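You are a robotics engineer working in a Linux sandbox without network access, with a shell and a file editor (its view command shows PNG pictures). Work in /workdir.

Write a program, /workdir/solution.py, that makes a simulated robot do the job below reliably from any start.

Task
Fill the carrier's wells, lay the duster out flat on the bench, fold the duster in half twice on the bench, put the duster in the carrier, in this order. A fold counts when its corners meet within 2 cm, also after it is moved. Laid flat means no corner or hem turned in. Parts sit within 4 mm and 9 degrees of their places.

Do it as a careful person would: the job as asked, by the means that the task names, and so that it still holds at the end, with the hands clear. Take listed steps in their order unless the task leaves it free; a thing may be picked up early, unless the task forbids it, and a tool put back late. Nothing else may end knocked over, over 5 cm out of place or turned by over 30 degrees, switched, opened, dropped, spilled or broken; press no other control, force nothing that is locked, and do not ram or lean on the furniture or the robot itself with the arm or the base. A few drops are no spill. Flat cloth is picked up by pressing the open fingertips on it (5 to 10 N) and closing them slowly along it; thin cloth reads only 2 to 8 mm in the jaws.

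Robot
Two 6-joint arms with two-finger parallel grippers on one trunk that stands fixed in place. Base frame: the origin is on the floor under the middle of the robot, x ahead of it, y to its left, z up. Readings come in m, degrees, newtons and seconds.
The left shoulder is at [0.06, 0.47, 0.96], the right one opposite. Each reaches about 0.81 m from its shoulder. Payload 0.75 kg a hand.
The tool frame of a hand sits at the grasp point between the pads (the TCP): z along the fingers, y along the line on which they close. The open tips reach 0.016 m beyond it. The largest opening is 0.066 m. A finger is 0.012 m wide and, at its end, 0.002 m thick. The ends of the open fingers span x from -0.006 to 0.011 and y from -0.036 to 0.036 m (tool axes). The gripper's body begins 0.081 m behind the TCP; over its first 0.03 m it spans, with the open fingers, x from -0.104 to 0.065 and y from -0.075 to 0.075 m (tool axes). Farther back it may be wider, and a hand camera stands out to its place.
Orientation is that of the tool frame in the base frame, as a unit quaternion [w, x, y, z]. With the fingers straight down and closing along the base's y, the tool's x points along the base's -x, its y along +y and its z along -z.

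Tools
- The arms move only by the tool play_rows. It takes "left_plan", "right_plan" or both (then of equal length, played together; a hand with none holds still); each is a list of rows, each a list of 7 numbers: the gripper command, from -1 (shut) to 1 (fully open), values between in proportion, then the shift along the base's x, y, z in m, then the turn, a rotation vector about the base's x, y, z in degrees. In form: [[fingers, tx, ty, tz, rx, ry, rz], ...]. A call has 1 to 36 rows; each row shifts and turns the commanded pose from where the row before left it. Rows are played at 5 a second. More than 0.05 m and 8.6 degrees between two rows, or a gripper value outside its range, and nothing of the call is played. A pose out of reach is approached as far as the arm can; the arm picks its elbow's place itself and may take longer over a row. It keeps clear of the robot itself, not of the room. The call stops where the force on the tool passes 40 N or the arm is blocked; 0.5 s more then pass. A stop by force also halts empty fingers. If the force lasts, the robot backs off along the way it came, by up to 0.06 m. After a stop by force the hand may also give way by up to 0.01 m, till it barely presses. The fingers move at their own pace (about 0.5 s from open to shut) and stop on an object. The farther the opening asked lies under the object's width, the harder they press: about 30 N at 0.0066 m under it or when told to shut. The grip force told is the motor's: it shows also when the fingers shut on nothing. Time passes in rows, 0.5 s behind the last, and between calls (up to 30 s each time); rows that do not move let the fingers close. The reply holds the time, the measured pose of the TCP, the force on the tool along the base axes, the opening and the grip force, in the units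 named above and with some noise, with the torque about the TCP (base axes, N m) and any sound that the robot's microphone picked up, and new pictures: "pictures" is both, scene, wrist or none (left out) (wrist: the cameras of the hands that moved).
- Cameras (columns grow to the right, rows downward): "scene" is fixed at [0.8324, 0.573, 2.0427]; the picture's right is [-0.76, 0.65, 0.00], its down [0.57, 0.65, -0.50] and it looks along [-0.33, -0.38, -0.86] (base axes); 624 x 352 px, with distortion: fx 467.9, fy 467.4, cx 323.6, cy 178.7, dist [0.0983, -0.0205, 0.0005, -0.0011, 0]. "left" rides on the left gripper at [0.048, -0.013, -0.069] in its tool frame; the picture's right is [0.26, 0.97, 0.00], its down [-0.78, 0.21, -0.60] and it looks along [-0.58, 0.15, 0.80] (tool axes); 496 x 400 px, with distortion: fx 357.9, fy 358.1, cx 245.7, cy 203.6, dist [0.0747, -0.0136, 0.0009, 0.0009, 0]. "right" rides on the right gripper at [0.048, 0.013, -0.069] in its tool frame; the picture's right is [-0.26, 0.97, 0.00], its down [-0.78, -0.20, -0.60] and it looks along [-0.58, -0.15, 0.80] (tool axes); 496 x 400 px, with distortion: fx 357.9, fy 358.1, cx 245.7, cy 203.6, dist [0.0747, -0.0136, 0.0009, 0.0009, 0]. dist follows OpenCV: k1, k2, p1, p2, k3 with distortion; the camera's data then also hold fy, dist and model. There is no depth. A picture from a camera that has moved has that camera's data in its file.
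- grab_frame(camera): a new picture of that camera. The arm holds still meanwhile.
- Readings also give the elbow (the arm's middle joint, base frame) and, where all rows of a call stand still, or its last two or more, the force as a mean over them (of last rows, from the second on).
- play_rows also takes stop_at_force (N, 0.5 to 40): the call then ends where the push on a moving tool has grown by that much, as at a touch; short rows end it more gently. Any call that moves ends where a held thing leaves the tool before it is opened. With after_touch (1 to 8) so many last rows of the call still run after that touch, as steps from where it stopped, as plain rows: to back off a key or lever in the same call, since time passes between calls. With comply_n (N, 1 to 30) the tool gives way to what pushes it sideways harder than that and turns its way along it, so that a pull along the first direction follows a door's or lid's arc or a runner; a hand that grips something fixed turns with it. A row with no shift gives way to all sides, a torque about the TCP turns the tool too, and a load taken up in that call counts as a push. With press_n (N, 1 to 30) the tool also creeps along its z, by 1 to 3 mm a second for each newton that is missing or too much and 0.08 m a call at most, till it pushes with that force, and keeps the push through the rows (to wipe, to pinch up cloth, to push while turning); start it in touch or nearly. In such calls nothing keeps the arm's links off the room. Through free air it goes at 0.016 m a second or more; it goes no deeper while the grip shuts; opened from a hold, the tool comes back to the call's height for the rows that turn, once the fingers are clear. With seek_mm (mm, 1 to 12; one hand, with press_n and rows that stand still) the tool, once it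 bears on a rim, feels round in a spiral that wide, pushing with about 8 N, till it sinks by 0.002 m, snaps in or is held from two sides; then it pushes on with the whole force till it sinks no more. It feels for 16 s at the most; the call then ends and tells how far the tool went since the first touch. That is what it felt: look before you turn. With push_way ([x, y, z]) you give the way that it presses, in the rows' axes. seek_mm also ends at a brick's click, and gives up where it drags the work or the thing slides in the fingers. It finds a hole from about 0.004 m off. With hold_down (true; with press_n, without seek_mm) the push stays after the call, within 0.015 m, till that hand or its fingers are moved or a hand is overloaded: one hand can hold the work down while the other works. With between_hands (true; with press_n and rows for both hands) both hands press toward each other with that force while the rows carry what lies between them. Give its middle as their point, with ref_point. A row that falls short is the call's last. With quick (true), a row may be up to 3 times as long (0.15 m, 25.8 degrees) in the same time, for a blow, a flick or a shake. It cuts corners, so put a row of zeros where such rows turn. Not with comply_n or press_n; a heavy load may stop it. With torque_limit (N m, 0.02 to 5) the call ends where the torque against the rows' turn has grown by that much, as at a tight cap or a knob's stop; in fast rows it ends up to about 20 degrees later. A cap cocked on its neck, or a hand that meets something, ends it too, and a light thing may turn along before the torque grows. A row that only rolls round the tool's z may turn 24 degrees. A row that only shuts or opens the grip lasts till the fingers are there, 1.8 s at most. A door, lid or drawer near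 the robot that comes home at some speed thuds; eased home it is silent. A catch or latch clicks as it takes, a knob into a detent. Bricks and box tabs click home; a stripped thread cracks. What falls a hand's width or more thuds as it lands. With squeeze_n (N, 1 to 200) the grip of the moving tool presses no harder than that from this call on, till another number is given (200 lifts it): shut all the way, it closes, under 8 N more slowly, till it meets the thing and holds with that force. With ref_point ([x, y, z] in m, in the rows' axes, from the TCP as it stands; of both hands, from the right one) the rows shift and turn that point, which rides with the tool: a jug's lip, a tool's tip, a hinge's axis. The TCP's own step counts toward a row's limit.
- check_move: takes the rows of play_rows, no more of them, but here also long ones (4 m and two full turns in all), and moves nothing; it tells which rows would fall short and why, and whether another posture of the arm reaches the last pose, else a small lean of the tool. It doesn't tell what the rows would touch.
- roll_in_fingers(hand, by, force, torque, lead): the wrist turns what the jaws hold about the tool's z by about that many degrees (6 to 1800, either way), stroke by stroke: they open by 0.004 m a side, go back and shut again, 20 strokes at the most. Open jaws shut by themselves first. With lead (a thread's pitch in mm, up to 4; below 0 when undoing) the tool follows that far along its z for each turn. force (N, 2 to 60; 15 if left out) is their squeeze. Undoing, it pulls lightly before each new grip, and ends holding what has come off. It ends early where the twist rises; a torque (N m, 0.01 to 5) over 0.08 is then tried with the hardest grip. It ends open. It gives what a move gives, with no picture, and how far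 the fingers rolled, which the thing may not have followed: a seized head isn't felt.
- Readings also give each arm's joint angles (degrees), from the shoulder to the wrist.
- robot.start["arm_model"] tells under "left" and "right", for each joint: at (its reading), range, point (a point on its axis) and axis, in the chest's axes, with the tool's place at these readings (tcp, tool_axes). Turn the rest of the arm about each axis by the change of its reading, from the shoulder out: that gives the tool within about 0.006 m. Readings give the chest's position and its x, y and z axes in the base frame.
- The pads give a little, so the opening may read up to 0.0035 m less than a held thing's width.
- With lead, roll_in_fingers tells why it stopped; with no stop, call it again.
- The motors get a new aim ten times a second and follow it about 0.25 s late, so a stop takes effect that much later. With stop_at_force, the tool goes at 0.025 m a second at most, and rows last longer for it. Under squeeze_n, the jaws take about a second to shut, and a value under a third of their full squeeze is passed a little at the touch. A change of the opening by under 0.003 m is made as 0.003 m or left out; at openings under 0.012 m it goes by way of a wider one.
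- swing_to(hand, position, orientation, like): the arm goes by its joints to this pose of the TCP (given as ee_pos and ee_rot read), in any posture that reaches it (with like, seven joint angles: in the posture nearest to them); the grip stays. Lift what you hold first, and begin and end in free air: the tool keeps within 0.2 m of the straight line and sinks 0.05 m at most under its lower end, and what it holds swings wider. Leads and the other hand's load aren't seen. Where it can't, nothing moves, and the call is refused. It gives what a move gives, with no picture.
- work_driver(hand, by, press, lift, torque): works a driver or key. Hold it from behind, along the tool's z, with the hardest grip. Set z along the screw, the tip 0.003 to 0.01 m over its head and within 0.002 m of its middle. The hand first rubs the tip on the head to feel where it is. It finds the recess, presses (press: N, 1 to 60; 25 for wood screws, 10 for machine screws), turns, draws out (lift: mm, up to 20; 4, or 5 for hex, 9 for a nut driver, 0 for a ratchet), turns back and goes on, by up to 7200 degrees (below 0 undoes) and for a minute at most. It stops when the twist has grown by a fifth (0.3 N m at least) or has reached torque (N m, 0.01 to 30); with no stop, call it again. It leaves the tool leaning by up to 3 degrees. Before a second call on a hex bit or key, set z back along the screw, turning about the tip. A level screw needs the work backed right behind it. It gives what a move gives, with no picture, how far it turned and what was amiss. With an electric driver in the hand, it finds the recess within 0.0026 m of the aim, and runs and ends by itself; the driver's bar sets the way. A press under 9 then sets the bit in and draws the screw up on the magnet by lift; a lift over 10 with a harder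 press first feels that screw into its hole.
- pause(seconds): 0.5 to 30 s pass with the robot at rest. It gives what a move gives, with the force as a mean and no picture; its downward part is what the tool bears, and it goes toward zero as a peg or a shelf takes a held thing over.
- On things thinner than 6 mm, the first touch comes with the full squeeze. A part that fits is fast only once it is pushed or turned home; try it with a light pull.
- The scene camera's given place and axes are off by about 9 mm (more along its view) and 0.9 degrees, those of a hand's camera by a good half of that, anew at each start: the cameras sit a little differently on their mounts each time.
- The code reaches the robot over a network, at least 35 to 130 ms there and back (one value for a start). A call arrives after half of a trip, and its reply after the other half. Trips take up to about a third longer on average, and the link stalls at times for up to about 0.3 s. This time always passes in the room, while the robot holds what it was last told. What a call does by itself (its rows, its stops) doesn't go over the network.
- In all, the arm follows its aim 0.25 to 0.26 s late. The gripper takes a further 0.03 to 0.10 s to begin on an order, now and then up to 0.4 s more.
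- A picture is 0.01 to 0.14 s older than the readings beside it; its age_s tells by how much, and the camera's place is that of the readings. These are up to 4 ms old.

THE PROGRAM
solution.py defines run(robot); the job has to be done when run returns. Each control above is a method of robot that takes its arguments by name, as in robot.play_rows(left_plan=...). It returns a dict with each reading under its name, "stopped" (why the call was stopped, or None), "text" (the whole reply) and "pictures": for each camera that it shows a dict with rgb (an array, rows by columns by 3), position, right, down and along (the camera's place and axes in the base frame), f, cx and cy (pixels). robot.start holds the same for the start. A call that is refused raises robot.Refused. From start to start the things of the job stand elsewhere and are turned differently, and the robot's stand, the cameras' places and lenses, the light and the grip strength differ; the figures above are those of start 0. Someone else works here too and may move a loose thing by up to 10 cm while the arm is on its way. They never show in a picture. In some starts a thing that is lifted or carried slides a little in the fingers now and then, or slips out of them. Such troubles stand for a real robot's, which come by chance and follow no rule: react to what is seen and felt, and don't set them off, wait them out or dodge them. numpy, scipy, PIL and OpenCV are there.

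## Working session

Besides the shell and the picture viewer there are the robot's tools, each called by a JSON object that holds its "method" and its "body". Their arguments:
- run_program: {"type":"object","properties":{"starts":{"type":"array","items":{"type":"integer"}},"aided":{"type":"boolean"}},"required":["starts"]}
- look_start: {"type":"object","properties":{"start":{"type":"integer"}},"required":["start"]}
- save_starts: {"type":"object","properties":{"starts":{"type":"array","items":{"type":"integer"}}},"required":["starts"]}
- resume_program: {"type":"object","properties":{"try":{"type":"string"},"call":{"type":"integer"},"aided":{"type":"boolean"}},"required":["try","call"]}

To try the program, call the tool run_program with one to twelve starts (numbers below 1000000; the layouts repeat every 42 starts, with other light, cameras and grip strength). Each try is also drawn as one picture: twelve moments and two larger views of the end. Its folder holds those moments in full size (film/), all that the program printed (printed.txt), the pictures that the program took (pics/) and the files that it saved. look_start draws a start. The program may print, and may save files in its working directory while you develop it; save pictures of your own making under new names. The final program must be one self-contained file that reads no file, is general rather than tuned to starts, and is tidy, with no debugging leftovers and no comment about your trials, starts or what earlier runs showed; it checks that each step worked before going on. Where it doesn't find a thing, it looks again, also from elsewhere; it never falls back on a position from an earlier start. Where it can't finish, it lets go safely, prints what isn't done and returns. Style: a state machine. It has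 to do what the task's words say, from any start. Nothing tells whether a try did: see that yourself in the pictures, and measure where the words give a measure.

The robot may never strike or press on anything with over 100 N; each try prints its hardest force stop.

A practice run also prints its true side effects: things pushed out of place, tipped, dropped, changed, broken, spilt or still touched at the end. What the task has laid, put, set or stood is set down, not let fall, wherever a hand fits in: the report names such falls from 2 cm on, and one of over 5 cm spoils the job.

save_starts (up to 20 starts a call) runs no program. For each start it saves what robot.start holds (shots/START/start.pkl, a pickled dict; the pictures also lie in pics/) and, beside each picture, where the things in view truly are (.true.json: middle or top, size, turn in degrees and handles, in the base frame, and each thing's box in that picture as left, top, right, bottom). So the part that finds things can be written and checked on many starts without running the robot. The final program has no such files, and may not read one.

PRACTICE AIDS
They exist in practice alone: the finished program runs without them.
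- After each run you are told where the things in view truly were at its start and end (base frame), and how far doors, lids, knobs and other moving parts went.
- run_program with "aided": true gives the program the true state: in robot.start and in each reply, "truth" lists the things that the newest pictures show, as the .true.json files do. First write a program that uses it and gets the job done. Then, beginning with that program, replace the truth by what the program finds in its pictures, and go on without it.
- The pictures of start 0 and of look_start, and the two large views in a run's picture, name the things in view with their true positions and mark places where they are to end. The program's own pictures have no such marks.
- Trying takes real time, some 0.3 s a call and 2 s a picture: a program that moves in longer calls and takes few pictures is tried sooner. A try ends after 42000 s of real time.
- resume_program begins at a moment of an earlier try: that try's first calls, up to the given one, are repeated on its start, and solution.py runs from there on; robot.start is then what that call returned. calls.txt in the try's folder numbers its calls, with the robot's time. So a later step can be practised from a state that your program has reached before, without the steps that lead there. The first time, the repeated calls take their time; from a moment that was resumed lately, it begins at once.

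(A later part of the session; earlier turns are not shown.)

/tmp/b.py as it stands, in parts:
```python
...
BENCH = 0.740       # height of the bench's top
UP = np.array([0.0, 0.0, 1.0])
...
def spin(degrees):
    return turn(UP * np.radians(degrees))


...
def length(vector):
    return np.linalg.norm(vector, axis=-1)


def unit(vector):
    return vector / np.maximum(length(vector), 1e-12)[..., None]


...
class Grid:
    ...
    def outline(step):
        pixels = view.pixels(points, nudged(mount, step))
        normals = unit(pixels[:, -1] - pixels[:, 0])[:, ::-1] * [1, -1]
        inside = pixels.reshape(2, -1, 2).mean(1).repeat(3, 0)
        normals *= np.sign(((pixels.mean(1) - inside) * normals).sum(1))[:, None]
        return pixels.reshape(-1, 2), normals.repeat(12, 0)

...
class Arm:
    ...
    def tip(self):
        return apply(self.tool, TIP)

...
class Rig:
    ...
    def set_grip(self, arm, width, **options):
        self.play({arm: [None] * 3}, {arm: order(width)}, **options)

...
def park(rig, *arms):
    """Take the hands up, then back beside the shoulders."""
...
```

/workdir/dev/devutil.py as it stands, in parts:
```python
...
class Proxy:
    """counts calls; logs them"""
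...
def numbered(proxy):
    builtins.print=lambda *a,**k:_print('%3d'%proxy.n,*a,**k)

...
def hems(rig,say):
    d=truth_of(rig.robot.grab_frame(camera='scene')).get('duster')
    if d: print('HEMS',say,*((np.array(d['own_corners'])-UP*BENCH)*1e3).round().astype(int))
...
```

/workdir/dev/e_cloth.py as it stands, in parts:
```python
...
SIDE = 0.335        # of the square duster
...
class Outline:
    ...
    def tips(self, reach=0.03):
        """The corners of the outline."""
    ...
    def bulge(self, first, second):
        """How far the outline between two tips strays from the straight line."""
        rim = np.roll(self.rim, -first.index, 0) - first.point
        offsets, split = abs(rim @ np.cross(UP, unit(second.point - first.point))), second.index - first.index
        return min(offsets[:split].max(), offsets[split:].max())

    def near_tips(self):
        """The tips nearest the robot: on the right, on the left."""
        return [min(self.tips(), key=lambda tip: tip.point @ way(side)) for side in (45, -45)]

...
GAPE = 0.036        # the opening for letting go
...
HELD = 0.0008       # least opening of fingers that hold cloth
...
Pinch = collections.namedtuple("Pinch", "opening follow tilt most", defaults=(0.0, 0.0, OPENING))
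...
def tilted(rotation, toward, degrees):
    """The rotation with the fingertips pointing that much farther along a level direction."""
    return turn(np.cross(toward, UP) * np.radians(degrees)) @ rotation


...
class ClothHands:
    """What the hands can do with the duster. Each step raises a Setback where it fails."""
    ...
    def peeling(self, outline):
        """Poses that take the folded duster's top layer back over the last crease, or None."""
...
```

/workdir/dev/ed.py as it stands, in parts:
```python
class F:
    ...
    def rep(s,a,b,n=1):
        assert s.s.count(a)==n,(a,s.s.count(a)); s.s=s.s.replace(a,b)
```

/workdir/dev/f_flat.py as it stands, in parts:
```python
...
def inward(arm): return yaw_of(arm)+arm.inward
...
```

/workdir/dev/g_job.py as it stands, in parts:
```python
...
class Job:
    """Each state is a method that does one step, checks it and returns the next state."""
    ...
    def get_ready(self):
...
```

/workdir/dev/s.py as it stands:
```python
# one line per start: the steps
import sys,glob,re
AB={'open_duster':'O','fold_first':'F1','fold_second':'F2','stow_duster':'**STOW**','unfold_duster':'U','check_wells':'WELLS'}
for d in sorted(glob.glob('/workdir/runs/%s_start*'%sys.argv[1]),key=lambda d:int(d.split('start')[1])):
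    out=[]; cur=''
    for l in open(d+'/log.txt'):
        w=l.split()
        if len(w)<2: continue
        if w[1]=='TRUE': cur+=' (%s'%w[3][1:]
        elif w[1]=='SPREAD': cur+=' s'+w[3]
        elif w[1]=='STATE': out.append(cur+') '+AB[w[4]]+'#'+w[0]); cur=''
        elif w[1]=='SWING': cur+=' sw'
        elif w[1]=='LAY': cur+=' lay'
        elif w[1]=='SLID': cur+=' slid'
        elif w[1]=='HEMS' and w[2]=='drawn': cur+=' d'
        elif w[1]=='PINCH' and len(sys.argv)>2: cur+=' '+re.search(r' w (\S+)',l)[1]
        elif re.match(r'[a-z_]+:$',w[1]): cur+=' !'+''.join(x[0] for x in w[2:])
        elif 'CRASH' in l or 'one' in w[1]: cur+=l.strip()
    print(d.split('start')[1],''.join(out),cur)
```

View /workdir/dev/v.png

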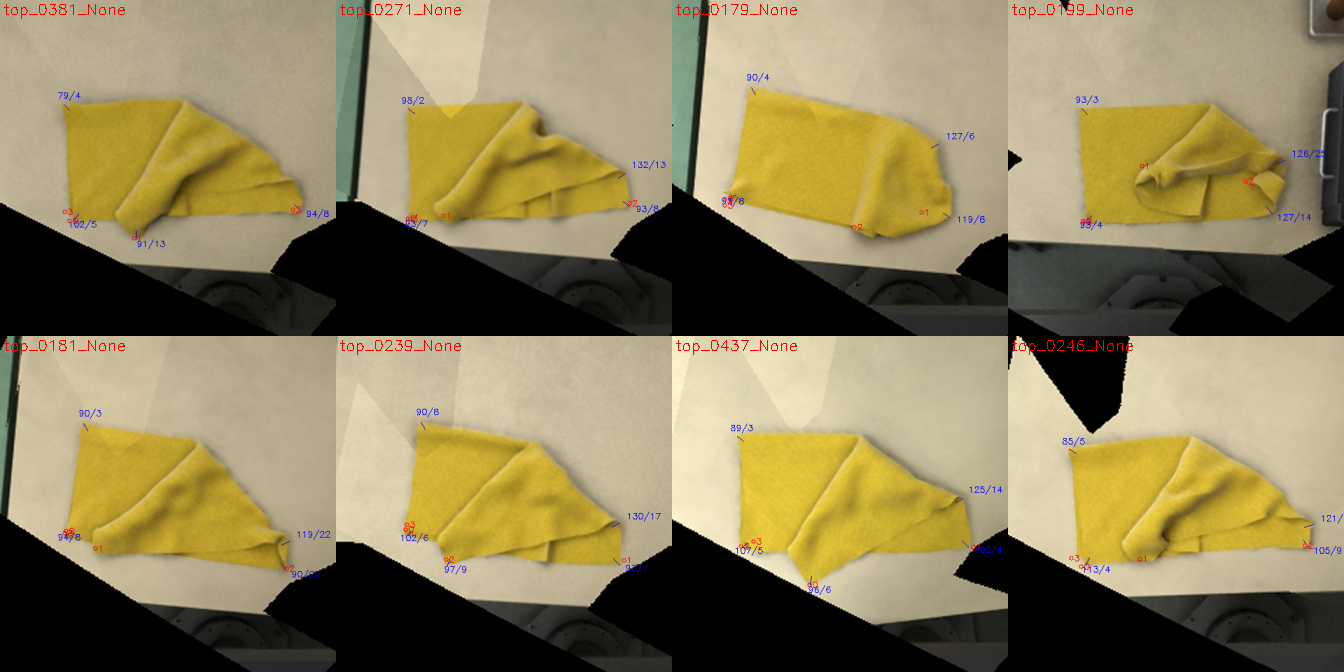

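```bash
cd /workdir/runs; for s in 100 103; do awk '$1>=43 && $1<=80' 206_start$s/log.txt | grep -v "SHAPE\|TRUE" | cut -c1-170 | head -24; echo; done; grep -n "0.30\|0.28)" ../dev/old/e_cloth_c17.py | head
```

```text
 47 STATE folds None open_duster t=96
 47    CHOICE 3.9 (63, 98, None)
 56    PINCH r t=113 tip [0.374 0.039 0.766] lean 15 str 0.95 F [-0.2  0.3 -3.1] w 2.1  
 64    PINCH l t=126 tip [0.59  0.166 0.758] lean 15 str 0.92 F [ 5.  -1.6 -3.5] w 1.8  
 65    carried r t=127 tip [0.375 0.042 0.836] lean 18 str 0.93 F [ 4.6  9.5 -1.5] w 2.1 miss [-2. -2. -0.] 
 65    carried l t=127 tip [0.59  0.166 0.825] lean 17 str 0.92 F [ 4.5 -2.5 -2.8] w 1.8 miss [ 0. -1.  4.] 
 66    STOP row 5 (left hand): the held thing left the tool; the commanded pose is now the 
 67    carried r t=129 tip [0.362 0.031 0.972] lean 23 str 0.90 F [-0.72 -1.48 -0.69] w 2.1 miss [-14. -22. 146.] slipped
 67 open_duster: a hand that carries the duster was held up
 68    carried r t=134 tip [0.191 0.026 1.121] lean 23 str 0.93 F [ 0.2  0.2 -3. ] w 2.2 miss [-0. -4. -1.] 
 68    carried l t=134 tip [0.208 0.237 1.126] lean 18 str 0.72 F [ 2.7 -1.9  2.7] w 0.0 miss [-3.  1. -6.] 
 70 HEMS hung [360  60   1] [175 -10  65] [184  24 389] [202  21  79]
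 71    carried r t=137 tip [0.191 0.02  1.011] lean 18 str 0.84 F [-0.3  0.9  1.9] w 2.1 miss [-1.  3. -1.] 
 71    carried l t=137 tip [0.204 0.24  1.012] lean 18 str 0.57 F [-0.6  0.4  3.1] w 0.0 miss [ 1. -2. -2.] 
 72    carried r t=140 tip [0.452 0.001 0.909] lean 24 str 0.92 F [-5.3 -5.3  0. ] w 2.1 miss [-1.  3.  6.] 
 72    carried l t=140 tip [0.463 0.22  0.908] lean 18 str 0.79 F [-5.3  2.1 -0.9] w 0.0 miss [ 3. -1.  7.] 
 73    carried r t=141 tip [0.479 0.003 0.898] lean 26 str 0.93 F [-6.2 -5.9 -0.2] w 2.1 miss [ 2. -1.  2.] 
 73    carried l t=141 tip [0.496 0.218 0.898] lean 17 str 0.84 F [-5.9  1.9 -1.1] w 0.0 miss [ 1. -0.  2.] 
 74 HEMS drawn [365 137   1] [258 -33   1] [474  -1 155] [275  -4   1]
 74    LAY span 0.216 release at 0.310 0.015
 75    carried r t=143 tip [0.595 0.003 0.785] lean 45 str 0.94 F [-5.3 -3.  18.2] w 1.9 miss [ -4.  -8. -30.] 
 75    carried l t=143 tip [0.604 0.21  0.751] lean 22 str 0.93 F [-8.7  2.9  1.6] w 0.0 miss [ 2. -1.  4.] 
 76    #76 ["right hand out of reach, approached as far as the arm can: row 1 (row 1: the arm can't take that pose from this posture; short by 0.0 m and 4.0 degrees)"]

 43 STATE folds None open_duster t=90
 43    CHOICE 3.5 (103, 95, None)
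 52    PINCH r t=108 tip [ 0.446 -0.001  0.762] lean 11 str 0.95 F [ 1.7  2.2 -2.7] w 2.9  
 60    PINCH l t=120 tip [0.622 0.128 0.766] lean 30 str 0.92 F [ 8.  -4.9 -3. ] w 1.9  
 61    carried r t=122 tip [0.447 0.002 0.831] lean 15 str 0.93 F [ 6.1  8.  -1.6] w 2.9 miss [-1. -3.  2.] 
 61    carried l t=122 tip [0.625 0.126 0.836] lean 30 str 0.93 F [ 0.5  0.2 -2.2] w 1.9 miss [-3.  2.  0.] 
 62    carried r t=124 tip [0.356 0.016 1.125] lean 35 str 0.94 F [ 0.5  1.7 -2. ] w 2.9 miss [-1. -5. -5.] 
 62    carried l t=124 tip [0.378 0.221 1.133] lean 18 str 0.88 F [ 0.9 -0.9 -2.2] w 1.9 miss [ -3.   3. -13.] 
 63    carried l t=125 tip [0.379 0.232 1.138] lean 19 str 0.88 F [ 4.8 -3.   2.3] w 1.9 miss [-0.  1. -5.] 
 64    carried l t=126 tip [0.381 0.244 1.139] lean 19 str 0.88 F [ 4.9 -3.3  2.3] w 1.9 miss [-1.  0. -1.] 
 65    carried l t=127 tip [0.383 0.255 1.139] lean 19 str 0.87 F [ 4.9 -3.3  3.4] w 1.9 miss [-0.  1.  0.] 
 66    carried l t=128 tip [0.384 0.265 1.14 ] lean 19 str 0.87 F [ 4.6 -4.   2.5] w 2.2 miss [ 0.  2. -1.] 
 67    STOP row 1 (left hand): the held thing left the tool; the commanded pose is now the 
 68    carried l t=129 tip [0.385 0.281 1.141] lean 19 str 0.87 F [ 2.43 -0.95  2.36] w 0.0 miss [-0. -4. -1.] slipped
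 68 open_duster: the duster slipped out of the fingers
 69    carried r t=133 tip [0.223 0.028 1.107] lean 24 str 0.92 F [ 0.5 -0.2 -1.8] w 3.2 miss [-3. -4. 13.] 
 69    carried l t=133 tip [0.243 0.293 1.125] lean 0 str 0.77 F [ 2.9 -2.8  1.4] w 0.0 miss [ 2. -4. -5.] 
 71 HEMS hung [225 -11 -28] [227  14  70] [238  25 357] [249  28 111]
 72    carried r t=136 tip [0.221 0.019 1.008] lean 7 str 0.91 F [-1.7 -5.9 -3.3] w 3.2 miss [-0.  4.  2.] 
 72    carried l t=136 tip [0.243 0.287 1.007] lean 0 str 0.62 F [-0.2 -0.1  1.5] w 0.0 miss [1. 2. 3.] 
 73    carried r t=139 tip [0.456 0.001 0.915] lean 20 str 0.92 F [ 0.7 -0.3  0.6] w 3.2 miss [-1.  2. -0.] 
 73    carried l t=139 tip [0.481 0.269 0.912] lean 1 str 0.84 F [-5.3  1.9 -0.9] w 0.0 miss [-2. -0.  3.] 
 74    carried r t=140 tip [ 0.481 -0.002  0.896] lean 25 str 0.91 F [ 0.5 -0.4  1.7] w 3.2 miss [3. 1. 4.] 
 74    carried l t=140 tip [0.504 0.267 0.895] lean 1 str 0.86 F [-5.7  2.5  0.4] w 0.0 miss [ 4. -1.  5.] 

605:        self.carry_hem(frame, span, [(-0.02, 0.28), (0.09, 0.23), (0.17, 0.175)], speed=0.15)
```

```bash
cd /workdir/dev; cp e_cloth.py old/e_cloth_c18.py; cp g_job.py old/g_job_c18.py; cat ed.py; cat > /tmp/e.py <<'EOF'
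from ed import F
with F('e_cloth') as f:
    f.rep("Pinch(0.045, 1.0, 3.2, 0.007)","Pinch(0.05, 1.0, 2.9, 0.007)",1)
    f.rep('''A leg is (distance, shift to the far side, height, lean along the strip, yaw)."""''','''A leg is (distance, height, lean along the strip)."""''',1)
    f.rep('''origin + distance * along + aside * np.cross(along, UP) + height * UP, spin(yaw) @ tilted(level, along, lean))
                          for distance, aside, height, lean, yaw in legs]}, speed)''','''origin + distance * along + height * UP, tilted(level, along, lean))
                          for distance, height, lean in legs]}, speed)''',1)
    f.rep("[(0.052, 0.006, 0.052, 0, 8)]","[(0.052, 0.052, 0)]",1)
    f.rep("A swerve keeps the loose far corner from falling inward. It drags the lower half a little, which the right hand watches.","The hand leans back so that the loose corners fall forward. The right hand watches how far the pinch drags the lower half.",1)
    f.rep("[(0.065, 0.016, 0.08, -15, 15), (0.105, 0.027, 0.103, -32, 20)]","[(0.065, 0.08, -15), (0.105, 0.103, -40)]",1)
    f.rep("[(-0.156, 0.032, 0.092, -32, 20), (-0.112, 0.026, 0.068, -25, 15), (-0.073, 0.02, 0.043, -25, 8)]","[(-0.16, 0.105, -70), (-0.117, 0.092, -70), (-0.078, 0.07, -60)]",1)
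    f.rep("[(-0.04, 0.014, 0.023, -25, 0), (-0.029, 0, 0.02, -25, 0)]","[(-0.048, 0.045, -50), (-0.034, 0.028, -43), (-0.028, 0.018, -40)]",1)
    f.rep("np.array([0.005, SIDE / 2 + 0.003, 0])","np.array([0.005, SIDE / 2 - 0.002, 0])",1)
    f.rep('''        """Whether the duster lies more than half open, with the hem nearest the robot straight and whole."""
        if self.area < 0.6 * SIDE ** 2 or len(self.tips()) < 2:
            return False
        right, left = self.near_tips()
        print('   NEARHEM', right.angle.round(), left.angle.round(), length(left.point - right.point).round(3))  # DEV
        return abs(length(left.point - right.point) - SIDE + 0.005) < 0.012 and max(right.angle, left.angle) < 108 \\
            and self.bulge(right, left) < 0.012
''','''        """Whether a whole hem lies nearest the robot, with the rest of the duster opened out behind it."""
        if self.area < 0.45 * SIDE ** 2 or len(self.tips()) < 2:
            return False
        right, left = self.near_tips()
        across = left.point - right.point
        behind = ((self.rim - right.point) @ np.cross(unit(across), UP)).max()
        print('   NEARHEM', right.angle.round(), left.angle.round(), length(across).round(3), behind.round(3), self.bulge(right, left))  # DEV
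        return abs(length(across) - SIDE + 0.01) < 0.02 and max(right.angle, left.angle) < 112 and behind > 0.62 * SIDE \\
            and self.bulge(right, left) < 0.025
''',1)
    f.rep('''    def peeling(self, outline):
        """Poses that take the folded duster's top layer back over the last crease, or None."""
        corners = outline.corners()
        ahead = unit(corners[1:3].mean(0) - corners[[0, 3]].mean(0))
        if length(corners[3] - corners[0]) < 0.72 * SIDE:
            start, end = (corners[3] + 0.06 * ahead + across * np.cross(ahead, UP) for across in (0.035, 0.3))
        else:
            start, end = (corners[[0, 3]].mean(0) + across * ahead for across in (0.05, 0.27))
''','''    def peeling(self, outline, start, end):
        """Poses that carry the top layer between two points (ahead, left) counted from the near left corner, or None."""
        corners = outline.corners()
        ahead = unit(corners[2] - corners[3])
        start, end = corners[3] + np.array([start, end]) @ [ahead, np.cross(UP, ahead)]
''',1)
    f.rep('''        holds = self.holds
        park(self.rig, *(arm''','''        holds = self.holds
        if any(arm.width >= HELD for arm in holds):
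            for arm in [arm for arm in holds if arm.width < HELD and arm.tip[2] > BENCH + 0.15]:
                self.rig.set_grip(arm, GAPE)
                del holds[arm]
        park(self.rig, *(arm''',1)
with F('g_job') as f:
    f.rep('''        area = self.outline.area / SIDE ** 2
        tools = self.hands.peeling(self.outline) if 0.2 < area < 0.6 and self.peelings < 3 else None
''','''        area, tools = self.outline.area / SIDE ** 2, None
        if 0.2 < area < 0.32 and self.peelings == 0:        # folded twice: the top corner goes back to the right
            tools = self.hands.peeling(self.outline, (0.05, -0.035), (0.05, -0.305))
        elif 0.32 < area < 0.47 and self.peelings == 1:     # after that: the lower left corner is laid bare
            tools = self.hands.peeling(self.outline, (0.055, -0.032), (0.275, -0.04))
        elif 0.47 < area < 0.6 and self.peelings < 2:       # folded once
            tools = self.hands.peeling(self.outline, (0.05, -SIDE / 2), (0.27, -SIDE / 2))
''',1)
EOF
PYTHONPATH=. python3 /tmp/e.py; grep -n "def park" -A16 *.py | grep -v "^old" | head -40; cat > sol_cycle.py <<'EOF'
import sys; sys.path.insert(0,'/workdir/dev')
from devjob import *
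Job.stow_duster=Job.unfold_duster
real=ClothHands.fold_strip
def fold_strip(self,corners):
    print('VARIANT 0.045 0.068'); hems(self.rig,'strip')
    r=real(self,corners); hems(self.rig,'packet'); return r
ClothHands.fold_strip=fold_strip
@guarded
def run(robot):
    job=Job(Proxy(robot)); numbered(job.rig.robot); job.patience=560
    job.get_ready(); job.waiting=[]
    job.run(job.resume)
EOF
cp sol_cycle.py ../solution.py; python3 -c "import devjob"; python3 build.py /tmp/b.py
```

```text
class F:
    def __init__(s,name): s.p='/workdir/dev/'+name+'.py'; s.s=open(s.p).read()
    def __enter__(s): return s
    def __exit__(s,e,*a):
        if e is None: open(s.p,'w').write(s.s)
    def sub(s,a,b,new):
        i=s.s.index(a); j=len(s.s) if b is None else s.s.index(b,i+1); s.s=s.s[:i]+new+s.s[j:]
    def rep(s,a,b,n=1):
        assert s.s.count(a)==n,(a,s.s.count(a)); s.s=s.s.replace(a,b)
d_setup.py:6:def park(rig, *arms):
d_setup.py-7-    """Take the hands up, then back beside the shoulders."""
d_setup.py-8-    goals = {}
d_setup.py-9-    for arm in arms:
d_setup.py-10-        side = np.sign(arm.shoulder[1])
d_setup.py-11-        rest = pose(hand(10 * side), (arm.shoulder[0] + 0.27, arm.shoulder[1] + 0.06 * side, BENCH + 0.27))
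d_setup.py-12-        lifted = shifted(arm.tool, UP * max(0.0, BENCH + 0.2 - arm.tool[2, 3]))
d_setup.py-13-        while arm.stretch(lifted) > 0.97:
d_setup.py-14-            lifted = shifted(lifted, -0.01 * way(arm.toward(lifted[:3, 3])))
d_setup.py-15-        if length(gap(arm.tool, rest)[3:]) > 0.02:
d_setup.py-16-            goals[arm] = [lifted, rest]
d_setup.py-17-    if goals:
d_setup.py-18-        rig.move(goals, speed=0.2)
d_setup.py-19-
d_setup.py-20-
d_setup.py-21-def viewpoint(arm, point, distance, yaw=0.0, lean=0.0, sway=0.0, floor=BENCH + 0.15, spot=(0.0, -0.1)):
d_setup.py-22-    """A pose within reach that shows the point, as near as may be to the one asked for."""
2462 lines
unbound set()
unused [] []
```

{"method": "run_program", "body": {"starts": [110,111,112,113,114,115,116,117,118,119,120,121], "aided": true}}

```text
start 110: the program ran to its end; ended at 607 s after 334 calls; force stops 1, the hardest at 41 N; side effects: none; picture: runs/215_start110/film.png
truly, at the start (base frame, m): screen spray middle [0.624, -0.416, 0.796], turned -86.0 degrees; contact cleaner middle [0.614, -0.286, 0.791], turned -86.0 degrees; dusting brush middle [0.606, -0.162, 0.784], turned -86.0 degrees; heat paste middle [0.628, -0.481, 0.767], turned -86.0 degrees; solder dispenser middle [0.619, -0.351, 0.775], turned -86.0 degrees; fuse pack middle [0.61, -0.221, 0.77], turned -86.0 degrees; duster middle [0.504, 0.124, 0.761], its own corners [[0.478, 0.13, 0.741], [0.426, 0.059, 0.761], [0.63, 0.103, 0.741], [0.536, 0.231, 0.742]], 24% lying open; carrier top [0.42, -0.266, 0.744], turned -88.0 degrees; folded blue t-shirt middle [0.514, -0.732, 0.769], turned -86.0 degrees; folded blue t-shirt middle [0.52, -0.739, 0.749], turned -89.0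 degrees
truly, at the end (base frame, m): screen spray middle [0.624, -0.416, 0.796], turned -86.0 degrees; contact cleaner middle [0.614, -0.286, 0.791], turned -86.0 degrees; dusting brush middle [0.606, -0.162, 0.784], turned -86.0 degrees; heat paste middle [0.628, -0.481, 0.767], turned -86.0 degrees; solder dispenser middle [0.619, -0.351, 0.775], turned -86.0 degrees; fuse pack middle [0.61, -0.221, 0.77], turned -86.0 degrees; duster middle [0.511, 0.148, 0.743], its own corners [[0.572, 0.016, 0.742], [0.568, 0.3, 0.753], [0.362, 0.317, 0.745], [0.364, -0.015, 0.745]], 79% lying open; carrier top [0.42, -0.266, 0.744], turned -88.0 degrees; blue plug middle [0.308, 0.53, 0.746], turned -88.0 degrees; white plug middle [0.302, 0.585, 0.746], turned -88.0 degrees; yellow plug middle [0.308, 0.641, 0.746], turned -88.0 degrees; blue lead middle [0.438, 0.534, 0.743]; white lead middle [0.436, 0.589, 0.743]; yellow lead middle [0.434, 0.644, 0.743]; house-call carrier middle [0.423, -0.331, 0.757], turned -88.0 degrees; folded blue t-shirt middle [0.514, -0.732, 0.769], turned -86.0 degrees

start 111: the program ran to its end; ended at 587 s after 351 calls; force stops 0; side effects: none; picture: runs/215_start111/film.png
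truly, at the start (base frame, m): screen spray middle [0.602, -0.38, 0.796], turned -87.0 degrees; contact cleaner middle [0.596, -0.25, 0.791], turned -87.0 degrees; dusting brush middle [0.591, -0.125, 0.784], turned -87.0 degrees; heat paste middle [0.605, -0.445, 0.767], turned -87.0 degrees; solder dispenser middle [0.599, -0.315, 0.775], turned -87.0 degrees; fuse pack middle [0.593, -0.185, 0.77], turned -87.0 degrees; duster middle [0.504, 0.18, 0.761], its own corners [[0.478, 0.188, 0.741], [0.422, 0.12, 0.761], [0.629, 0.151, 0.741], [0.543, 0.285, 0.742]], 24% lying open; carrier top [0.395, -0.203, 0.744], turned -91.0 degrees; folded blue t-shirt middle [0.458, -0.674, 0.769], turned -90.0 degrees; folded blue t-shirt middle [0.464, -0.682, 0.749], turned -93.0 degrees
truly, at the end (base frame, m): screen spray middle [0.602, -0.38, 0.796], turned -87.0 degrees; contact cleaner middle [0.596, -0.25, 0.791], turned -87.0 degrees; dusting brush middle [0.591, -0.125, 0.784], turned -87.0 degrees; heat paste middle [0.605, -0.445, 0.767], turned -87.0 degrees; solder dispenser middle [0.599, -0.315, 0.775], turned -87.0 degrees; fuse pack middle [0.593, -0.185, 0.77], turned -87.0 degrees; duster middle [0.383, 0.214, 0.743], its own corners [[0.307, 0.381, 0.741], [0.311, 0.044, 0.741], [0.305, 0.049, 0.741], [0.308, 0.375, 0.743]], 50% lying open; carrier top [0.395, -0.203, 0.744], turned -91.0 degrees; folded blue t-shirt middle [0.458, -0.674, 0.769], turned -90.0 degrees; folded blue t-shirt middle [0.464, -0.682, 0.749], turned -93.0 degrees; house-call carrier middle [0.394, -0.268, 0.757], turned -91.0 degrees

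start 112: the program ran to its end; ended at 591 s after 348 calls; force stops 0; side effects: none; picture: runs/215_start112/film.png
truly, at the start (base frame, m): screen spray middle [0.597, -0.335, 0.796], turned -91.0 degrees; contact cleaner middle [0.6, -0.205, 0.791], turned -91.0 degrees; dusting brush middle [0.602, -0.08, 0.784], turned -91.0 degrees; heat paste middle [0.596, -0.4, 0.767], turned -91.0 degrees; solder dispenser middle [0.598, -0.27, 0.775], turned -91.0 degrees; fuse pack middle [0.601, -0.14, 0.77], turned -91.0 degrees; duster middle [0.502, 0.182, 0.761], its own corners [[0.476, 0.189, 0.741], [0.422, 0.12, 0.761], [0.627, 0.157, 0.741], [0.537, 0.289, 0.742]], 24% lying open; bench top [0.593, -0.188, 0.74], turned -90.0 degrees; carrier top [0.405, -0.204, 0.744], turned -90.0 degrees; house-call carrier middle [0.406, -0.269, 0.757], turned -90.0 degrees; long steel tray middle [0.599, -0.24, 0.746], turned -91.0 degrees
truly, at the end (base frame, m): screen spray middle [0.597, -0.335, 0.796], turned -91.0 degrees; contact cleaner middle [0.6, -0.205, 0.791], turned -91.0 degrees; dusting brush middle [0.602, -0.08, 0.784], turned -91.0 degrees; heat paste middle [0.596, -0.4, 0.767], turned -91.0 degrees; solder dispenser middle [0.598, -0.27, 0.775], turned -91.0 degrees; fuse pack middle [0.601, -0.14, 0.77], turned -91.0 degrees; duster middle [0.447, 0.148, 0.741], its own corners [[0.282, 0.308, 0.743], [0.607, 0.307, 0.751], [0.61, -0.02, 0.747], [0.286, -0.017, 0.741]], 100% lying open; carrier top [0.405, -0.204, 0.744], turned -90.0 degrees; folded blue t-shirt middle [0.483, -0.673, 0.769], turned -88.0 degrees; folded blue t-shirt middle [0.49, -0.68, 0.749], turned -91.0 degrees; house-call carrier middle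 [0.406, -0.269, 0.757], turned -90.0 degrees

start 113: the program ran to its end; ended at 573 s after 334 calls; force stops 0; side effects: none; picture: runs/215_start113/film.png
truly, at the start (base frame, m): screen spray middle [0.61, -0.368, 0.796], turned -87.0 degrees; contact cleaner middle [0.604, -0.238, 0.791], turned -87.0 degrees; dusting brush middle [0.598, -0.113, 0.784], turned -87.0 degrees; heat paste middle [0.613, -0.432, 0.767], turned -87.0 degrees; solder dispenser middle [0.607, -0.303, 0.775], turned -87.0 degrees; fuse pack middle [0.601, -0.173, 0.77], turned -87.0 degrees; duster middle [0.489, 0.191, 0.761], its own corners [[0.463, 0.197, 0.741], [0.411, 0.126, 0.761], [0.616, 0.169, 0.741], [0.522, 0.298, 0.742]], 24% lying open; carrier top [0.403, -0.198, 0.744], turned -88.0 degrees; folded blue t-shirt middle [0.492, -0.665, 0.769], turned -87.0 degrees; folded blue t-shirt middle [0.499, -0.672, 0.749], turned -90.0 degrees
truly, at the end (base frame, m): screen spray middle [0.61, -0.368, 0.796], turned -87.0 degrees; contact cleaner middle [0.604, -0.238, 0.791], turned -87.0 degrees; dusting brush middle [0.598, -0.113, 0.784], turned -87.0 degrees; heat paste middle [0.613, -0.432, 0.767], turned -87.0 degrees; solder dispenser middle [0.607, -0.303, 0.775], turned -87.0 degrees; fuse pack middle [0.601, -0.173, 0.77], turned -87.0 degrees; duster middle [0.365, 0.204, 0.742], its own corners [[0.292, 0.372, 0.75], [0.292, 0.372, 0.741], [0.282, 0.036, 0.742], [0.285, 0.039, 0.744]], 51% lying open; carrier top [0.403, -0.198, 0.744], turned -88.0 degrees; folded blue t-shirt middle [0.492, -0.665, 0.769], turned -87.0 degrees; folded blue t-shirt middle [0.499, -0.672, 0.749], turned -90.0 degrees; house-call carrier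 middle [0.405, -0.263, 0.757], turned -88.0 degrees

start 114: the program ran to its end; ended at 614 s after 338 calls; force stops 0; side effects: none; picture: runs/215_start114/film.png
truly, at the start (base frame, m): screen spray middle [0.624, -0.358, 0.796], turned -84.0 degrees; contact cleaner middle [0.61, -0.228, 0.791], turned -84.0 degrees; dusting brush middle [0.597, -0.104, 0.784], turned -84.0 degrees; heat paste middle [0.631, -0.422, 0.767], turned -84.0 degrees; solder dispenser middle [0.617, -0.293, 0.775], turned -84.0 degrees; fuse pack middle [0.603, -0.164, 0.77], turned -84.0 degrees; duster middle [0.492, 0.198, 0.761], its own corners [[0.466, 0.203, 0.741], [0.415, 0.131, 0.761], [0.619, 0.179, 0.741], [0.522, 0.306, 0.742]], 24% lying open; bench top [0.601, -0.168, 0.74], turned -87.0 degrees; carrier top [0.414, -0.193, 0.744], turned -87.0 degrees; folded blue t-shirt middle [0.515, -0.658, 0.769], turned -86.0 degrees; folded blue t-shirt middle [0.521, -0.664, 0.749], turned -88.0 degrees
truly, at the end (base frame, m): screen spray middle [0.624, -0.358, 0.796], turned -84.0 degrees; contact cleaner middle [0.61, -0.228, 0.791], turned -84.0 degrees; dusting brush middle [0.597, -0.104, 0.784], turned -84.0 degrees; heat paste middle [0.631, -0.422, 0.767], turned -84.0 degrees; solder dispenser middle [0.617, -0.293, 0.775], turned -84.0 degrees; fuse pack middle [0.603, -0.164, 0.77], turned -84.0 degrees; duster middle [0.389, 0.16, 0.743], its own corners [[0.308, 0.319, 0.749], [0.318, 0.309, 0.741], [0.316, -0.011, 0.741], [0.339, 0.0, 0.743]], 50% lying open; bench top [0.601, -0.168, 0.74], turned -87.0 degrees; carrier top [0.414, -0.193, 0.744], turned -87.0 degrees; folded blue t-shirt middle [0.515, -0.658, 0.769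], turned -86.0 degrees; folded blue t-shirt middle [0.521, -0.664, 0.749], turned -88.0 degrees; house-call carrier middle [0.418, -0.258, 0.757], turned -87.0 degrees

start 115: the program ran to its end; ended at 587 s after 362 calls; force stops 0; side effects: none; picture: runs/215_start115/film.png
truly, at the start (base frame, m): screen spray middle [0.556, -0.296, 0.796], turned -91.0 degrees; contact cleaner middle [0.557, -0.166, 0.791], turned -91.0 degrees; dusting brush middle [0.559, -0.041, 0.784], turned -91.0 degrees; heat paste middle [0.555, -0.361, 0.767], turned -91.0 degrees; solder dispenser middle [0.556, -0.231, 0.775], turned -91.0 degrees; fuse pack middle [0.558, -0.101, 0.77], turned -91.0 degrees; duster middle [0.478, 0.225, 0.761], its own corners [[0.452, 0.232, 0.741], [0.397, 0.164, 0.761], [0.603, 0.196, 0.741], [0.517, 0.33, 0.742]], 24% lying open; bench top [0.558, -0.148, 0.74], turned -91.0 degrees; carrier top [0.371, -0.159, 0.744], turned -91.0 degrees; folded blue t-shirt middle [0.435, -0.63, 0.769], turned -90.0 degrees; folded blue t-shirt middle [0.441, -0.637, 0.749], turned -93.0 degrees
truly, at the end (base frame, m): screen spray middle [0.556, -0.3, 0.796], turned -91.0 degrees; contact cleaner middle [0.558, -0.17, 0.791], turned -90.0 degrees; dusting brush middle [0.56, -0.055, 0.784], turned -83.0 degrees; heat paste middle [0.556, -0.365, 0.767], turned -91.0 degrees; solder dispenser middle [0.557, -0.235, 0.775], turned -91.0 degrees; fuse pack middle [0.559, -0.107, 0.77], turned -91.0 degrees; duster middle [0.489, 0.142, 0.744], its own corners [[0.312, 0.287, 0.741], [0.361, 0.029, 0.751], [0.588, 0.055, 0.753], [0.581, 0.315, 0.743]], 77% lying open; carrier top [0.371, -0.159, 0.744], turned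 -91.0 degrees; folded blue t-shirt middle [0.435, -0.63, 0.769], turned -90.0 degrees; folded blue t-shirt middle [0.441, -0.637, 0.749], turned -93.0 degrees; house-call carrier middle [0.369, -0.224, 0.757], turned -91.0 degrees

start 116: the program ran to its end; ended at 624 s after 335 calls; force stops 0; side effects: none; picture: runs/215_start116/film.png
truly, at the start (base frame, m): screen spray middle [0.593, -0.278, 0.796], turned -91.0 degrees; contact cleaner middle [0.596, -0.148, 0.791], turned -91.0 degrees; dusting brush middle [0.598, -0.023, 0.784], turned -91.0 degrees; heat paste middle [0.592, -0.343, 0.767], turned -91.0 degrees; solder dispenser middle [0.594, -0.213, 0.775], turned -91.0 degrees; fuse pack middle [0.597, -0.083, 0.77], turned -91.0 degrees; duster middle [0.523, 0.249, 0.761], its own corners [[0.498, 0.258, 0.741], [0.439, 0.193, 0.761], [0.647, 0.215, 0.741], [0.566, 0.353, 0.742]], 24% lying open; carrier top [0.399, -0.129, 0.744], turned -94.0 degrees; folded blue t-shirt middle [0.442, -0.602, 0.769], turned -93.0 degrees; folded blue t-shirt middle [0.448, -0.61, 0.749], turned -95.0 degrees
truly, at the end (base frame, m): screen spray middle [0.593, -0.278, 0.796], turned -91.0 degrees; contact cleaner middle [0.596, -0.148, 0.791], turned -91.0 degrees; dusting brush middle [0.598, -0.023, 0.784], turned -91.0 degrees; heat paste middle [0.592, -0.343, 0.767], turned -91.0 degrees; solder dispenser middle [0.594, -0.213, 0.775], turned -91.0 degrees; fuse pack middle [0.597, -0.083, 0.77], turned -91.0 degrees; duster middle [0.458, 0.213, 0.742], its own corners [[0.281, 0.057, 0.743], [0.612, 0.044, 0.741], [0.63, 0.373, 0.741], [0.303, 0.383, 0.752]], 98% lying open; carrier top [0.398, -0.13, 0.744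], turned -94.0 degrees; folded blue t-shirt middle [0.442, -0.602, 0.769], turned -93.0 degrees; folded blue t-shirt middle [0.448, -0.61, 0.749], turned -95.0 degrees; house-call carrier middle [0.394, -0.195, 0.757], turned -94.0 degrees

start 117: the program ran to its end; ended at 612 s after 334 calls; force stops 0; side effects: none; picture: runs/215_start117/film.png
truly, at the start (base frame, m): screen spray middle [0.622, -0.399, 0.796], turned -84.0 degrees; contact cleaner middle [0.607, -0.269, 0.791], turned -84.0 degrees; dusting brush middle [0.593, -0.145, 0.784], turned -84.0 degrees; heat paste middle [0.629, -0.463, 0.767], turned -84.0 degrees; solder dispenser middle [0.615, -0.334, 0.775], turned -84.0 degrees; fuse pack middle [0.6, -0.205, 0.77], turned -84.0 degrees; duster middle [0.49, 0.129, 0.761], its own corners [[0.464, 0.134, 0.741], [0.413, 0.063, 0.761], [0.616, 0.109, 0.741], [0.521, 0.237, 0.742]], 24% lying open; bench top [0.596, -0.238, 0.74], turned -87.0 degrees; carrier top [0.409, -0.261, 0.744], turned -87.0 degrees; house-call carrier middle [0.412, -0.326, 0.757], turned -87.0 degrees; long steel tray middle [0.611, -0.304, 0.746], turned -84.0 degrees
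truly, at the end (base frame, m): screen spray middle [0.622, -0.399, 0.796], turned -84.0 degrees; contact cleaner middle [0.607, -0.269, 0.791], turned -84.0 degrees; dusting brush middle [0.593, -0.145, 0.784], turned -84.0 degrees; heat paste middle [0.629, -0.463, 0.767], turned -84.0 degrees; fuse pack middle [0.6, -0.205, 0.77], turned -84.0 degrees; duster middle [0.357, 0.267, 0.745], its own corners [[0.283, 0.343, 0.743], [0.276, 0.343, 0.741], [0.273, 0.34, 0.756], [0.272, 0.345, 0.746]], 27% lying open; carrier top [0.409, -0.261, 0.744], turned -87.0 degrees; house-call carrier middle [0.412, -0.326, 0.757], turned -87.0 degrees; folded blue t-shirt middle [0.506, -0.727, 0.769], turned -86.0 degrees; folded blue t-shirt middle [0.512, -0.734, 0.749], turned -89.0 degrees

start 118: the program ran to its end; ended at 583 s after 336 calls; force stops 0; side effects: none; picture: runs/215_start118/film.png
truly, at the start (base frame, m): screen spray middle [0.625, -0.432, 0.796], turned -89.0 degrees; contact cleaner middle [0.622, -0.302, 0.791], turned -89.0 degrees; dusting brush middle [0.619, -0.177, 0.784], turned -89.0 degrees; heat paste middle [0.627, -0.497, 0.767], turned -89.0 degrees; solder dispenser middle [0.623, -0.367, 0.775], turned -89.0 degrees; fuse pack middle [0.62, -0.237, 0.77], turned -89.0 degrees; duster middle [0.515, 0.101, 0.761], its own corners [[0.489, 0.107, 0.741], [0.437, 0.036, 0.761], [0.641, 0.078, 0.741], [0.549, 0.207, 0.742]], 24% lying open; bench top [0.614, -0.268, 0.74], turned -88.0 degrees; carrier top [0.427, -0.288, 0.744], turned -88.0 degrees; house-call carrier middle [0.428, -0.353, 0.757], turned -88.0 degrees; long steel tray middle [0.623, -0.337, 0.746], turned -89.0 degrees
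truly, at the end (base frame, m): screen spray middle [0.625, -0.432, 0.796], turned -89.0 degrees; contact cleaner middle [0.622, -0.302, 0.791], turned -89.0 degrees; dusting brush middle [0.619, -0.177, 0.784], turned -89.0 degrees; heat paste middle [0.627, -0.497, 0.767], turned -89.0 degrees; solder dispenser middle [0.623, -0.367, 0.775], turned -89.0 degrees; fuse pack middle [0.62, -0.237, 0.77], turned -89.0 degrees; duster middle [0.449, 0.177, 0.747], its own corners [[0.371, 0.318, 0.741], [0.362, 0.0, 0.743], [0.383, 0.287, 0.752], [0.533, 0.255, 0.742]], 45% lying open; carrier top [0.427, -0.288, 0.744], turned -88.0 degrees; blue plug middle [0.324, 0.51, 0.746], turned -88.0 degrees; white plug middle [0.32, 0.564, 0.746], turned -88.0 degrees; house-call carrier middle [0.428, -0.353, 0.757], turned -88.0 degrees; blue lead middle [0.455, 0.512, 0.743]; white lead middle [0.454, 0.567, 0.743]; folded blue t-shirt middle [0.514, -0.755, 0.769], turned -87.0 degrees; folded blue t-shirt middle [0.52, -0.762, 0.749], turned -90.0 degrees; long steel tray middle [0.623, -0.337, 0.746], turned -89.0 degrees

start 119: the program ran to its end; ended at 584 s after 331 calls; force stops 0; side effects: none; picture: runs/215_start119/film.png
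truly, at the start (base frame, m): screen spray middle [0.557, -0.345, 0.796], turned -96.0 degrees; contact cleaner middle [0.571, -0.216, 0.791], turned -96.0 degrees; dusting brush middle [0.585, -0.091, 0.784], turned -96.0 degrees; heat paste middle [0.549, -0.409, 0.767], turned -96.0 degrees; solder dispenser middle [0.564, -0.28, 0.775], turned -96.0 degrees; fuse pack middle [0.578, -0.151, 0.77], turned -96.0 degrees; duster middle [0.518, 0.163, 0.761], its own corners [[0.493, 0.172, 0.741], [0.432, 0.109, 0.761], [0.64, 0.125, 0.741], [0.564, 0.265, 0.742]], 24% lying open; bench top [0.569, -0.215, 0.74], turned -96.0 degrees; carrier top [0.381, -0.211, 0.744], turned -96.0 degrees; house-call carrier middle [0.375, -0.276, 0.757], turned -96.0 degrees; long steel tray middle [0.567, -0.25, 0.746], turned -96.0 degrees
truly, at the end (base frame, m): screen spray middle [0.555, -0.372, 0.796], turned -96.0 degrees; contact cleaner middle [0.568, -0.243, 0.791], turned -96.0 degrees; dusting brush middle [0.581, -0.119, 0.784], turned -94.0 degrees; heat paste middle [0.548, -0.437, 0.767], turned -96.0 degrees; solder dispenser middle [0.561, -0.308, 0.775], turned -96.0 degrees; fuse pack middle [0.575, -0.178, 0.77], turned -96.0 degrees; duster middle [0.424, 0.202, 0.747], its own corners [[0.34, 0.332, 0.741], [0.332, 0.041, 0.77], [0.309, 0.287, 0.747], [0.61, 0.262, 0.741]], 45% lying open; bench top [0.569, -0.215, 0.74], turned -96.0 degrees; carrier top [0.381, -0.211, 0.744], turned -96.0 degrees; folded blue t-shirt middle [0.409, -0.686, 0.769], turned -94.0 degrees; blue plug middle [0.38, 0.593, 0.746], turned -96.0 degrees; folded blue t-shirt middle [0.414, -0.694, 0.749], turned -97.0 degrees; white plug middle [0.382, 0.648, 0.746],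 turned -96.0 degrees; house-call carrier middle [0.375, -0.276, 0.757], turned -96.0 degrees; blue lead middle [0.51, 0.579, 0.743]; yellow plug middle [0.396, 0.702, 0.746], turned -96.0 degrees

start 120: the program ran to its end; ended at 615 s after 352 calls; force stops 0; side effects: none; picture: runs/215_start120/film.png
truly, at the start (base frame, m): screen spray middle [0.579, -0.366, 0.796], turned -87.0 degrees; contact cleaner middle [0.572, -0.236, 0.791], turned -87.0 degrees; dusting brush middle [0.564, -0.112, 0.784], turned -87.0 degrees; heat paste middle [0.583, -0.431, 0.767], turned -87.0 degrees; solder dispenser middle [0.575, -0.301, 0.775], turned -87.0 degrees; fuse pack middle [0.568, -0.172, 0.77], turned -87.0 degrees; duster middle [0.461, 0.174, 0.761], its own corners [[0.435, 0.179, 0.741], [0.385, 0.107, 0.761], [0.588, 0.155, 0.741], [0.491, 0.282, 0.742]], 24% lying open; bench top [0.571, -0.191, 0.74], turned -87.0 degrees; carrier top [0.385, -0.217, 0.744], turned -87.0 degrees; folded blue t-shirt middle [0.487, -0.682, 0.769], turned -85.0 degrees; folded blue t-shirt middle [0.494, -0.688, 0.749], turned -88.0 degrees
truly, at the end (base frame, m): contact cleaner middle [0.572, -0.236, 0.791], turned -87.0 degrees; dusting brush middle [0.563, -0.114, 0.784], turned -74.0 degrees; fuse pack middle [0.568, -0.172, 0.77], turned -87.0 degrees; duster middle [0.481, 0.198, 0.753], its own corners [[0.367, 0.143, 0.741], [0.396, 0.213, 0.788], [0.646, 0.216, 0.748], [0.465, 0.114, 0.741]], 36% lying open; bench top [0.571, -0.191, 0.74], turned -87.0 degrees; blue plug middle [0.257, 0.576, 0.746], turned -87.0 degrees; blue lead middle [0.388, 0.583, 0.743]; white lead middle [0.385, 0.638, 0.743]; white plug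 middle [0.251, 0.631, 0.746], turned -87.0 degrees; yellow plug middle [0.256, 0.687, 0.746], turned -87.0 degrees; yellow lead middle [0.382, 0.693, 0.743]; folded blue t-shirt middle [0.487, -0.682, 0.769], turned -85.0 degrees; house-call carrier middle [0.389, -0.282, 0.757], turned -87.0 degrees; blue plug middle [0.519, 0.592, 0.746], turned -87.0 degrees; folded blue t-shirt middle [0.494, -0.688, 0.749], turned -88.0 degrees; white plug middle [0.519, 0.647, 0.746], turned -87.0 degrees

start 121: the program ran to its end; ended at 565 s after 332 calls; force stops 0; side effects: none; picture: runs/215_start121/film.png
truly, at the start (base frame, m): screen spray middle [0.624, -0.436, 0.796], turned -88.0 degrees; contact cleaner middle [0.62, -0.306, 0.791], turned -88.0 degrees; dusting brush middle [0.616, -0.181, 0.784], turned -88.0 degrees; heat paste middle [0.626, -0.501, 0.767], turned -88.0 degrees; solder dispenser middle [0.622, -0.371, 0.775], turned -88.0 degrees; fuse pack middle [0.618, -0.241, 0.77], turned -88.0 degrees; duster middle [0.499, 0.112, 0.761], its own corners [[0.473, 0.117, 0.741], [0.423, 0.045, 0.761], [0.626, 0.092, 0.741], [0.53, 0.22, 0.742]], 24% lying open; bench top [0.608, -0.254, 0.74], turned -87.0 degrees; carrier top [0.421, -0.279, 0.744], turned -87.0 degrees; house-call carrier middle [0.425, -0.344, 0.757], turned -87.0 degrees; long steel tray middle [0.621, -0.341, 0.746], turned -88.0 degrees
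truly, at the end (base frame, m): screen spray middle [0.624, -0.436, 0.796], turned -88.0 degrees; contact cleaner middle [0.62, -0.306, 0.791], turned -88.0 degrees; dusting brush middle [0.616, -0.181, 0.784], turned -88.0 degrees; heat paste middle [0.626, -0.501, 0.767], turned -88.0 degrees; solder dispenser middle [0.622, -0.371, 0.775], turned -88.0 degrees; fuse pack middle [0.618, -0.241, 0.77], turned -88.0 degrees; duster middle [0.348, 0.179, 0.745], its own corners [[0.287, 0.315, 0.743], [0.311, 0.062, 0.742], [0.249, 0.252, 0.741], [0.284, 0.311, 0.744]], 40% lying open; carrier top [0.421, -0.279, 0.744], turned -87.0 degrees; blue plug middle [0.298, 0.515, 0.746], turned -87.0 degrees; white plug middle [0.291, 0.57, 0.746], turned -87.0 degrees; yellow plug middle [0.297, 0.626, 0.746], turned -87.0 degrees; blue lead middle [0.429, 0.521, 0.743]; white lead middle [0.426, 0.576, 0.743]; yellow lead middle [0.423, 0.631, 0.743]; house-call carrier middle [0.425, -0.344, 0.757], turned -87.0 degrees; blue plug middle [0.559, 0.529, 0.746], turned -87.0 degrees
```

```bash
cd /workdir/dev; python3 s.py 215 | cut -c1-420; python3 t72.py 215
```

```text
110  (.24) O#35 slid (.32) O#45 d lay (.8) O#87 sw (.99) F1#124 d s12 s20 (.51) F2#173 (.25) U#199 (.38) U#213 (.32) U#237 (.26) O#252 slid (.26) O#260 d lay (.46) O#302  d lay
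111  (.24) O#35 slid (.32) O#43 d lay (.99) F1#94 d s21 s0 (.51) F2#153 !tfgnhotd s0 s0 (.5) F2#183 !tfgnhotd s5 s0 (.49) F2#213 slid s8 s0 (.5) F2#227 !tfgnhotd s7 s0 (.5) F2#257 !tfgnhotd (.51) U#283 (.55) F1#297 d s11 s17 (.5) F2#344  slid
112  (.24) O#39 slid (.31) O#49 d lay (.98) F1#90 d s21 s5 (.5) F2#137 !tfgnhotd s21 s3 (.5) F2#167 (.26) U#193 (.38) U#207 (.46) U#221 d lay (.85) O#260 sw (.99) O#307 slid (.96) O#317  sw
113  (.24) O#39 slid (.32) O#49 d lay (.99) F1#89 d s16 s5 (.5) F2#165 (.24) U#191 (.37) U#205 (.46) U#219 d lay (.87) O#257 sw (.99) F1#292  d
114  (.24) O#37 slid (.33) O#45 !tdsootf (.22) O#78 slid (.22) O#88 slid (.22) O#98 slid (.27) O#108 (.29) O#123 slid (.31) O#133 slid (.3) O#143 sw (.99) O#191 slid (.92) O#203 sw (.98) F1#240 d s47 (.51) U#287 (.63) F1#301  d
115  (.24) O#37 slid (.33) O#47 d lay (.99) F1#90 d d sw !tdlhdnls (.99) F1#164 d s14 s5 (.52) F2#212 slid s15 s3 (.52) F2#228 s13 s15 (.26) U#260 (.39) U#274 (.47) U#288 sw (.88) O#328  d lay
116  (.24) O#35 slid (.33) O#43 d lay (.99) O#88 slid (.94) O#102 sw (.99) F1#139 d s12 s0 (.51) F2#186 slid s12 s0 (.51) F2#202 s8 s26 (.27) U#232 (.4) U#246 (.32) U#270 (.46) O#285 slid (.44) O#295  sw
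117  (.24) O#35 slid (.32) O#45 d lay (.98) F1#83 d s15 s51 (.52) U#143 (.34) U#165 (.29) O#180 slid (.3) O#190 d lay (.9) O#225 sw (.0) F1#260 d s4 s6 (.52) F2#310 
118  (.24) O#39 slid (.32) O#47 d lay (.86) O#90 d lay (.73) O#144 !tdcinlwiws (.68) O#171 !tdcinlwiws (.73) O#195 sw (.0) F1#232 d s5 s7 (.52) F2#281 s7 s26 (.26) U#311 (.39) U#325 
119  (.24) O#37 slid (.31) O#47 d lay (.98) O#89 sw (.0) F1#124 d s0 s7 (.52) F2#173 (.28) U#199 (.42) U#213 (.49) F1#227 d s7 s4 (.52) F2#274 s10 s18 (.26) U#304 (.4) U#320 
120  (.24) O#35 slid (.34) O#45 d lay (.98) F1#84 d s20 s3 (.5) F2#144 (.27) U#170 (.38) U#182 (.45) U#198 d lay (.59) O#238 d lay (.48) O#277 slid (.4) O#287 d lay (.55) O#330 
121  (.24) O#35 slid (.33) O#45 slid (.3) O#53 d lay (.97) F1#120 d s15 s16 (.52) F2#172 (.28) U#198 (.42) U#212 (.5) F1#226 d s5 s7 (.52) F2#273 slid s6 s7 (.52) F2#289 s11 s40 (.26) U#321 
110 174 0.045 0.068 R [16 9 2] L [-15 -12 5] w 3.0 3.0 B 9 max 26 [-14 -10 2] [6 4 10] [-4 -4 15] [172 154 171 182 ] [-7 -6 -4 -16 ]
111 154 0.045 0.068 R [-2 4 1] L [-14 1 3] w 8.8 B
111 184 0.045 0.068 R [-15 4 2] L [-14 1 3] w 10.0 B
111 228 0.045 0.068 R [-14 4 5] L [-14 1 2] w 8.0 B
111 258 0.045 0.068 R [-16 3 5] L [-14 1 2] w 10.8 B
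112 138 0.045 0.068 R [-2 5 0] L [-8 1 3] w 8.2 B
112 168 0.045 0.068 R [-8 6 0] L [-9 1 2] w 2.6 2.6 B 15 max 20 [8 -1 0] [0 10 6] [9 7 17] [170 152 175 180 ] [-7 -4 -1 -13 ]
113 166 0.045 0.068 R [2 -24 2] L [-16 -10 5] w 2.9 2.9 B 13 max 28 [16 10 0] [-3 3 19] [5 6 24] [171 150 175 173 ] [-7 -4 -0 -17 ]
115 229 0.045 0.068 R [12 15 1] L [2 2 4] w 5.2 4.6 B 0 max 20 [2 2 1] [10 -2 13] [2 2 20] [172 172 168 169 ] [-5 -2 -8 -6 ]
116 203 0.045 0.068 R [14 5 0] L [-5 -3 5] w 4.5 4.3 B 0 max 16 [5 3 0] [-7 2 11] [3 4 12] [169 174 179 160 ] [-5 -1 -16 -4 ]
117 311 0.045 0.068 R [0 6 3] L [7 0 4] w 5.8 4.3 B 0
118 282 0.045 0.068 R [-1 5 10] L [5 -4 11] w 6.1 4.2 B 0 max 21 [-3 3 2] [5 -2 2] [0 0 21] [179 169 165 172 ] [-7 -7 -8 -3 ]
119 174 0.045 0.068 R [17 8 3] L [-5 -7 5] w 3.0 2.9 B 9 max 18 [-6 -7 2] [-9 -1 6] [6 3 10] [173 172 175 178 ] [-7 -1 -21 -14 ]
119 275 0.045 0.068 R [-1 8 4] L [2 -2 11] w 4.6 4.0 B 0 max 15 [2 1 1] [-2 7 2] [2 4 14] [173 171 167 169 ] [-5 -1 -2 -6 ]
120 145 0.045 0.068 R [7 14 1] L [-13 -8 3] w 4.1 3.5 B 13 max 25 [13 6 0] [-7 -5 10] [0 1 10] [169 169 189 171 ] [-9 -6 -14 -12 ]
121 173 0.045 0.068 R [6 -10 1] L [9 4 19] w 3.0 2.4 B 0 max 27 [11 13 0] [8 -1 3] [18 19 6] [169 167 179 175 ] [-0 -1 -1 -17 ]
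121 290 0.045 0.068 R [2 2 11] L [1 5 0] w 2.8 2.7 B 0 max 14 [-2 -5 2] [1 3 4] [-4 -5 13] [173 162 173 173 ] [-3 -2 -3 -11 ]
```

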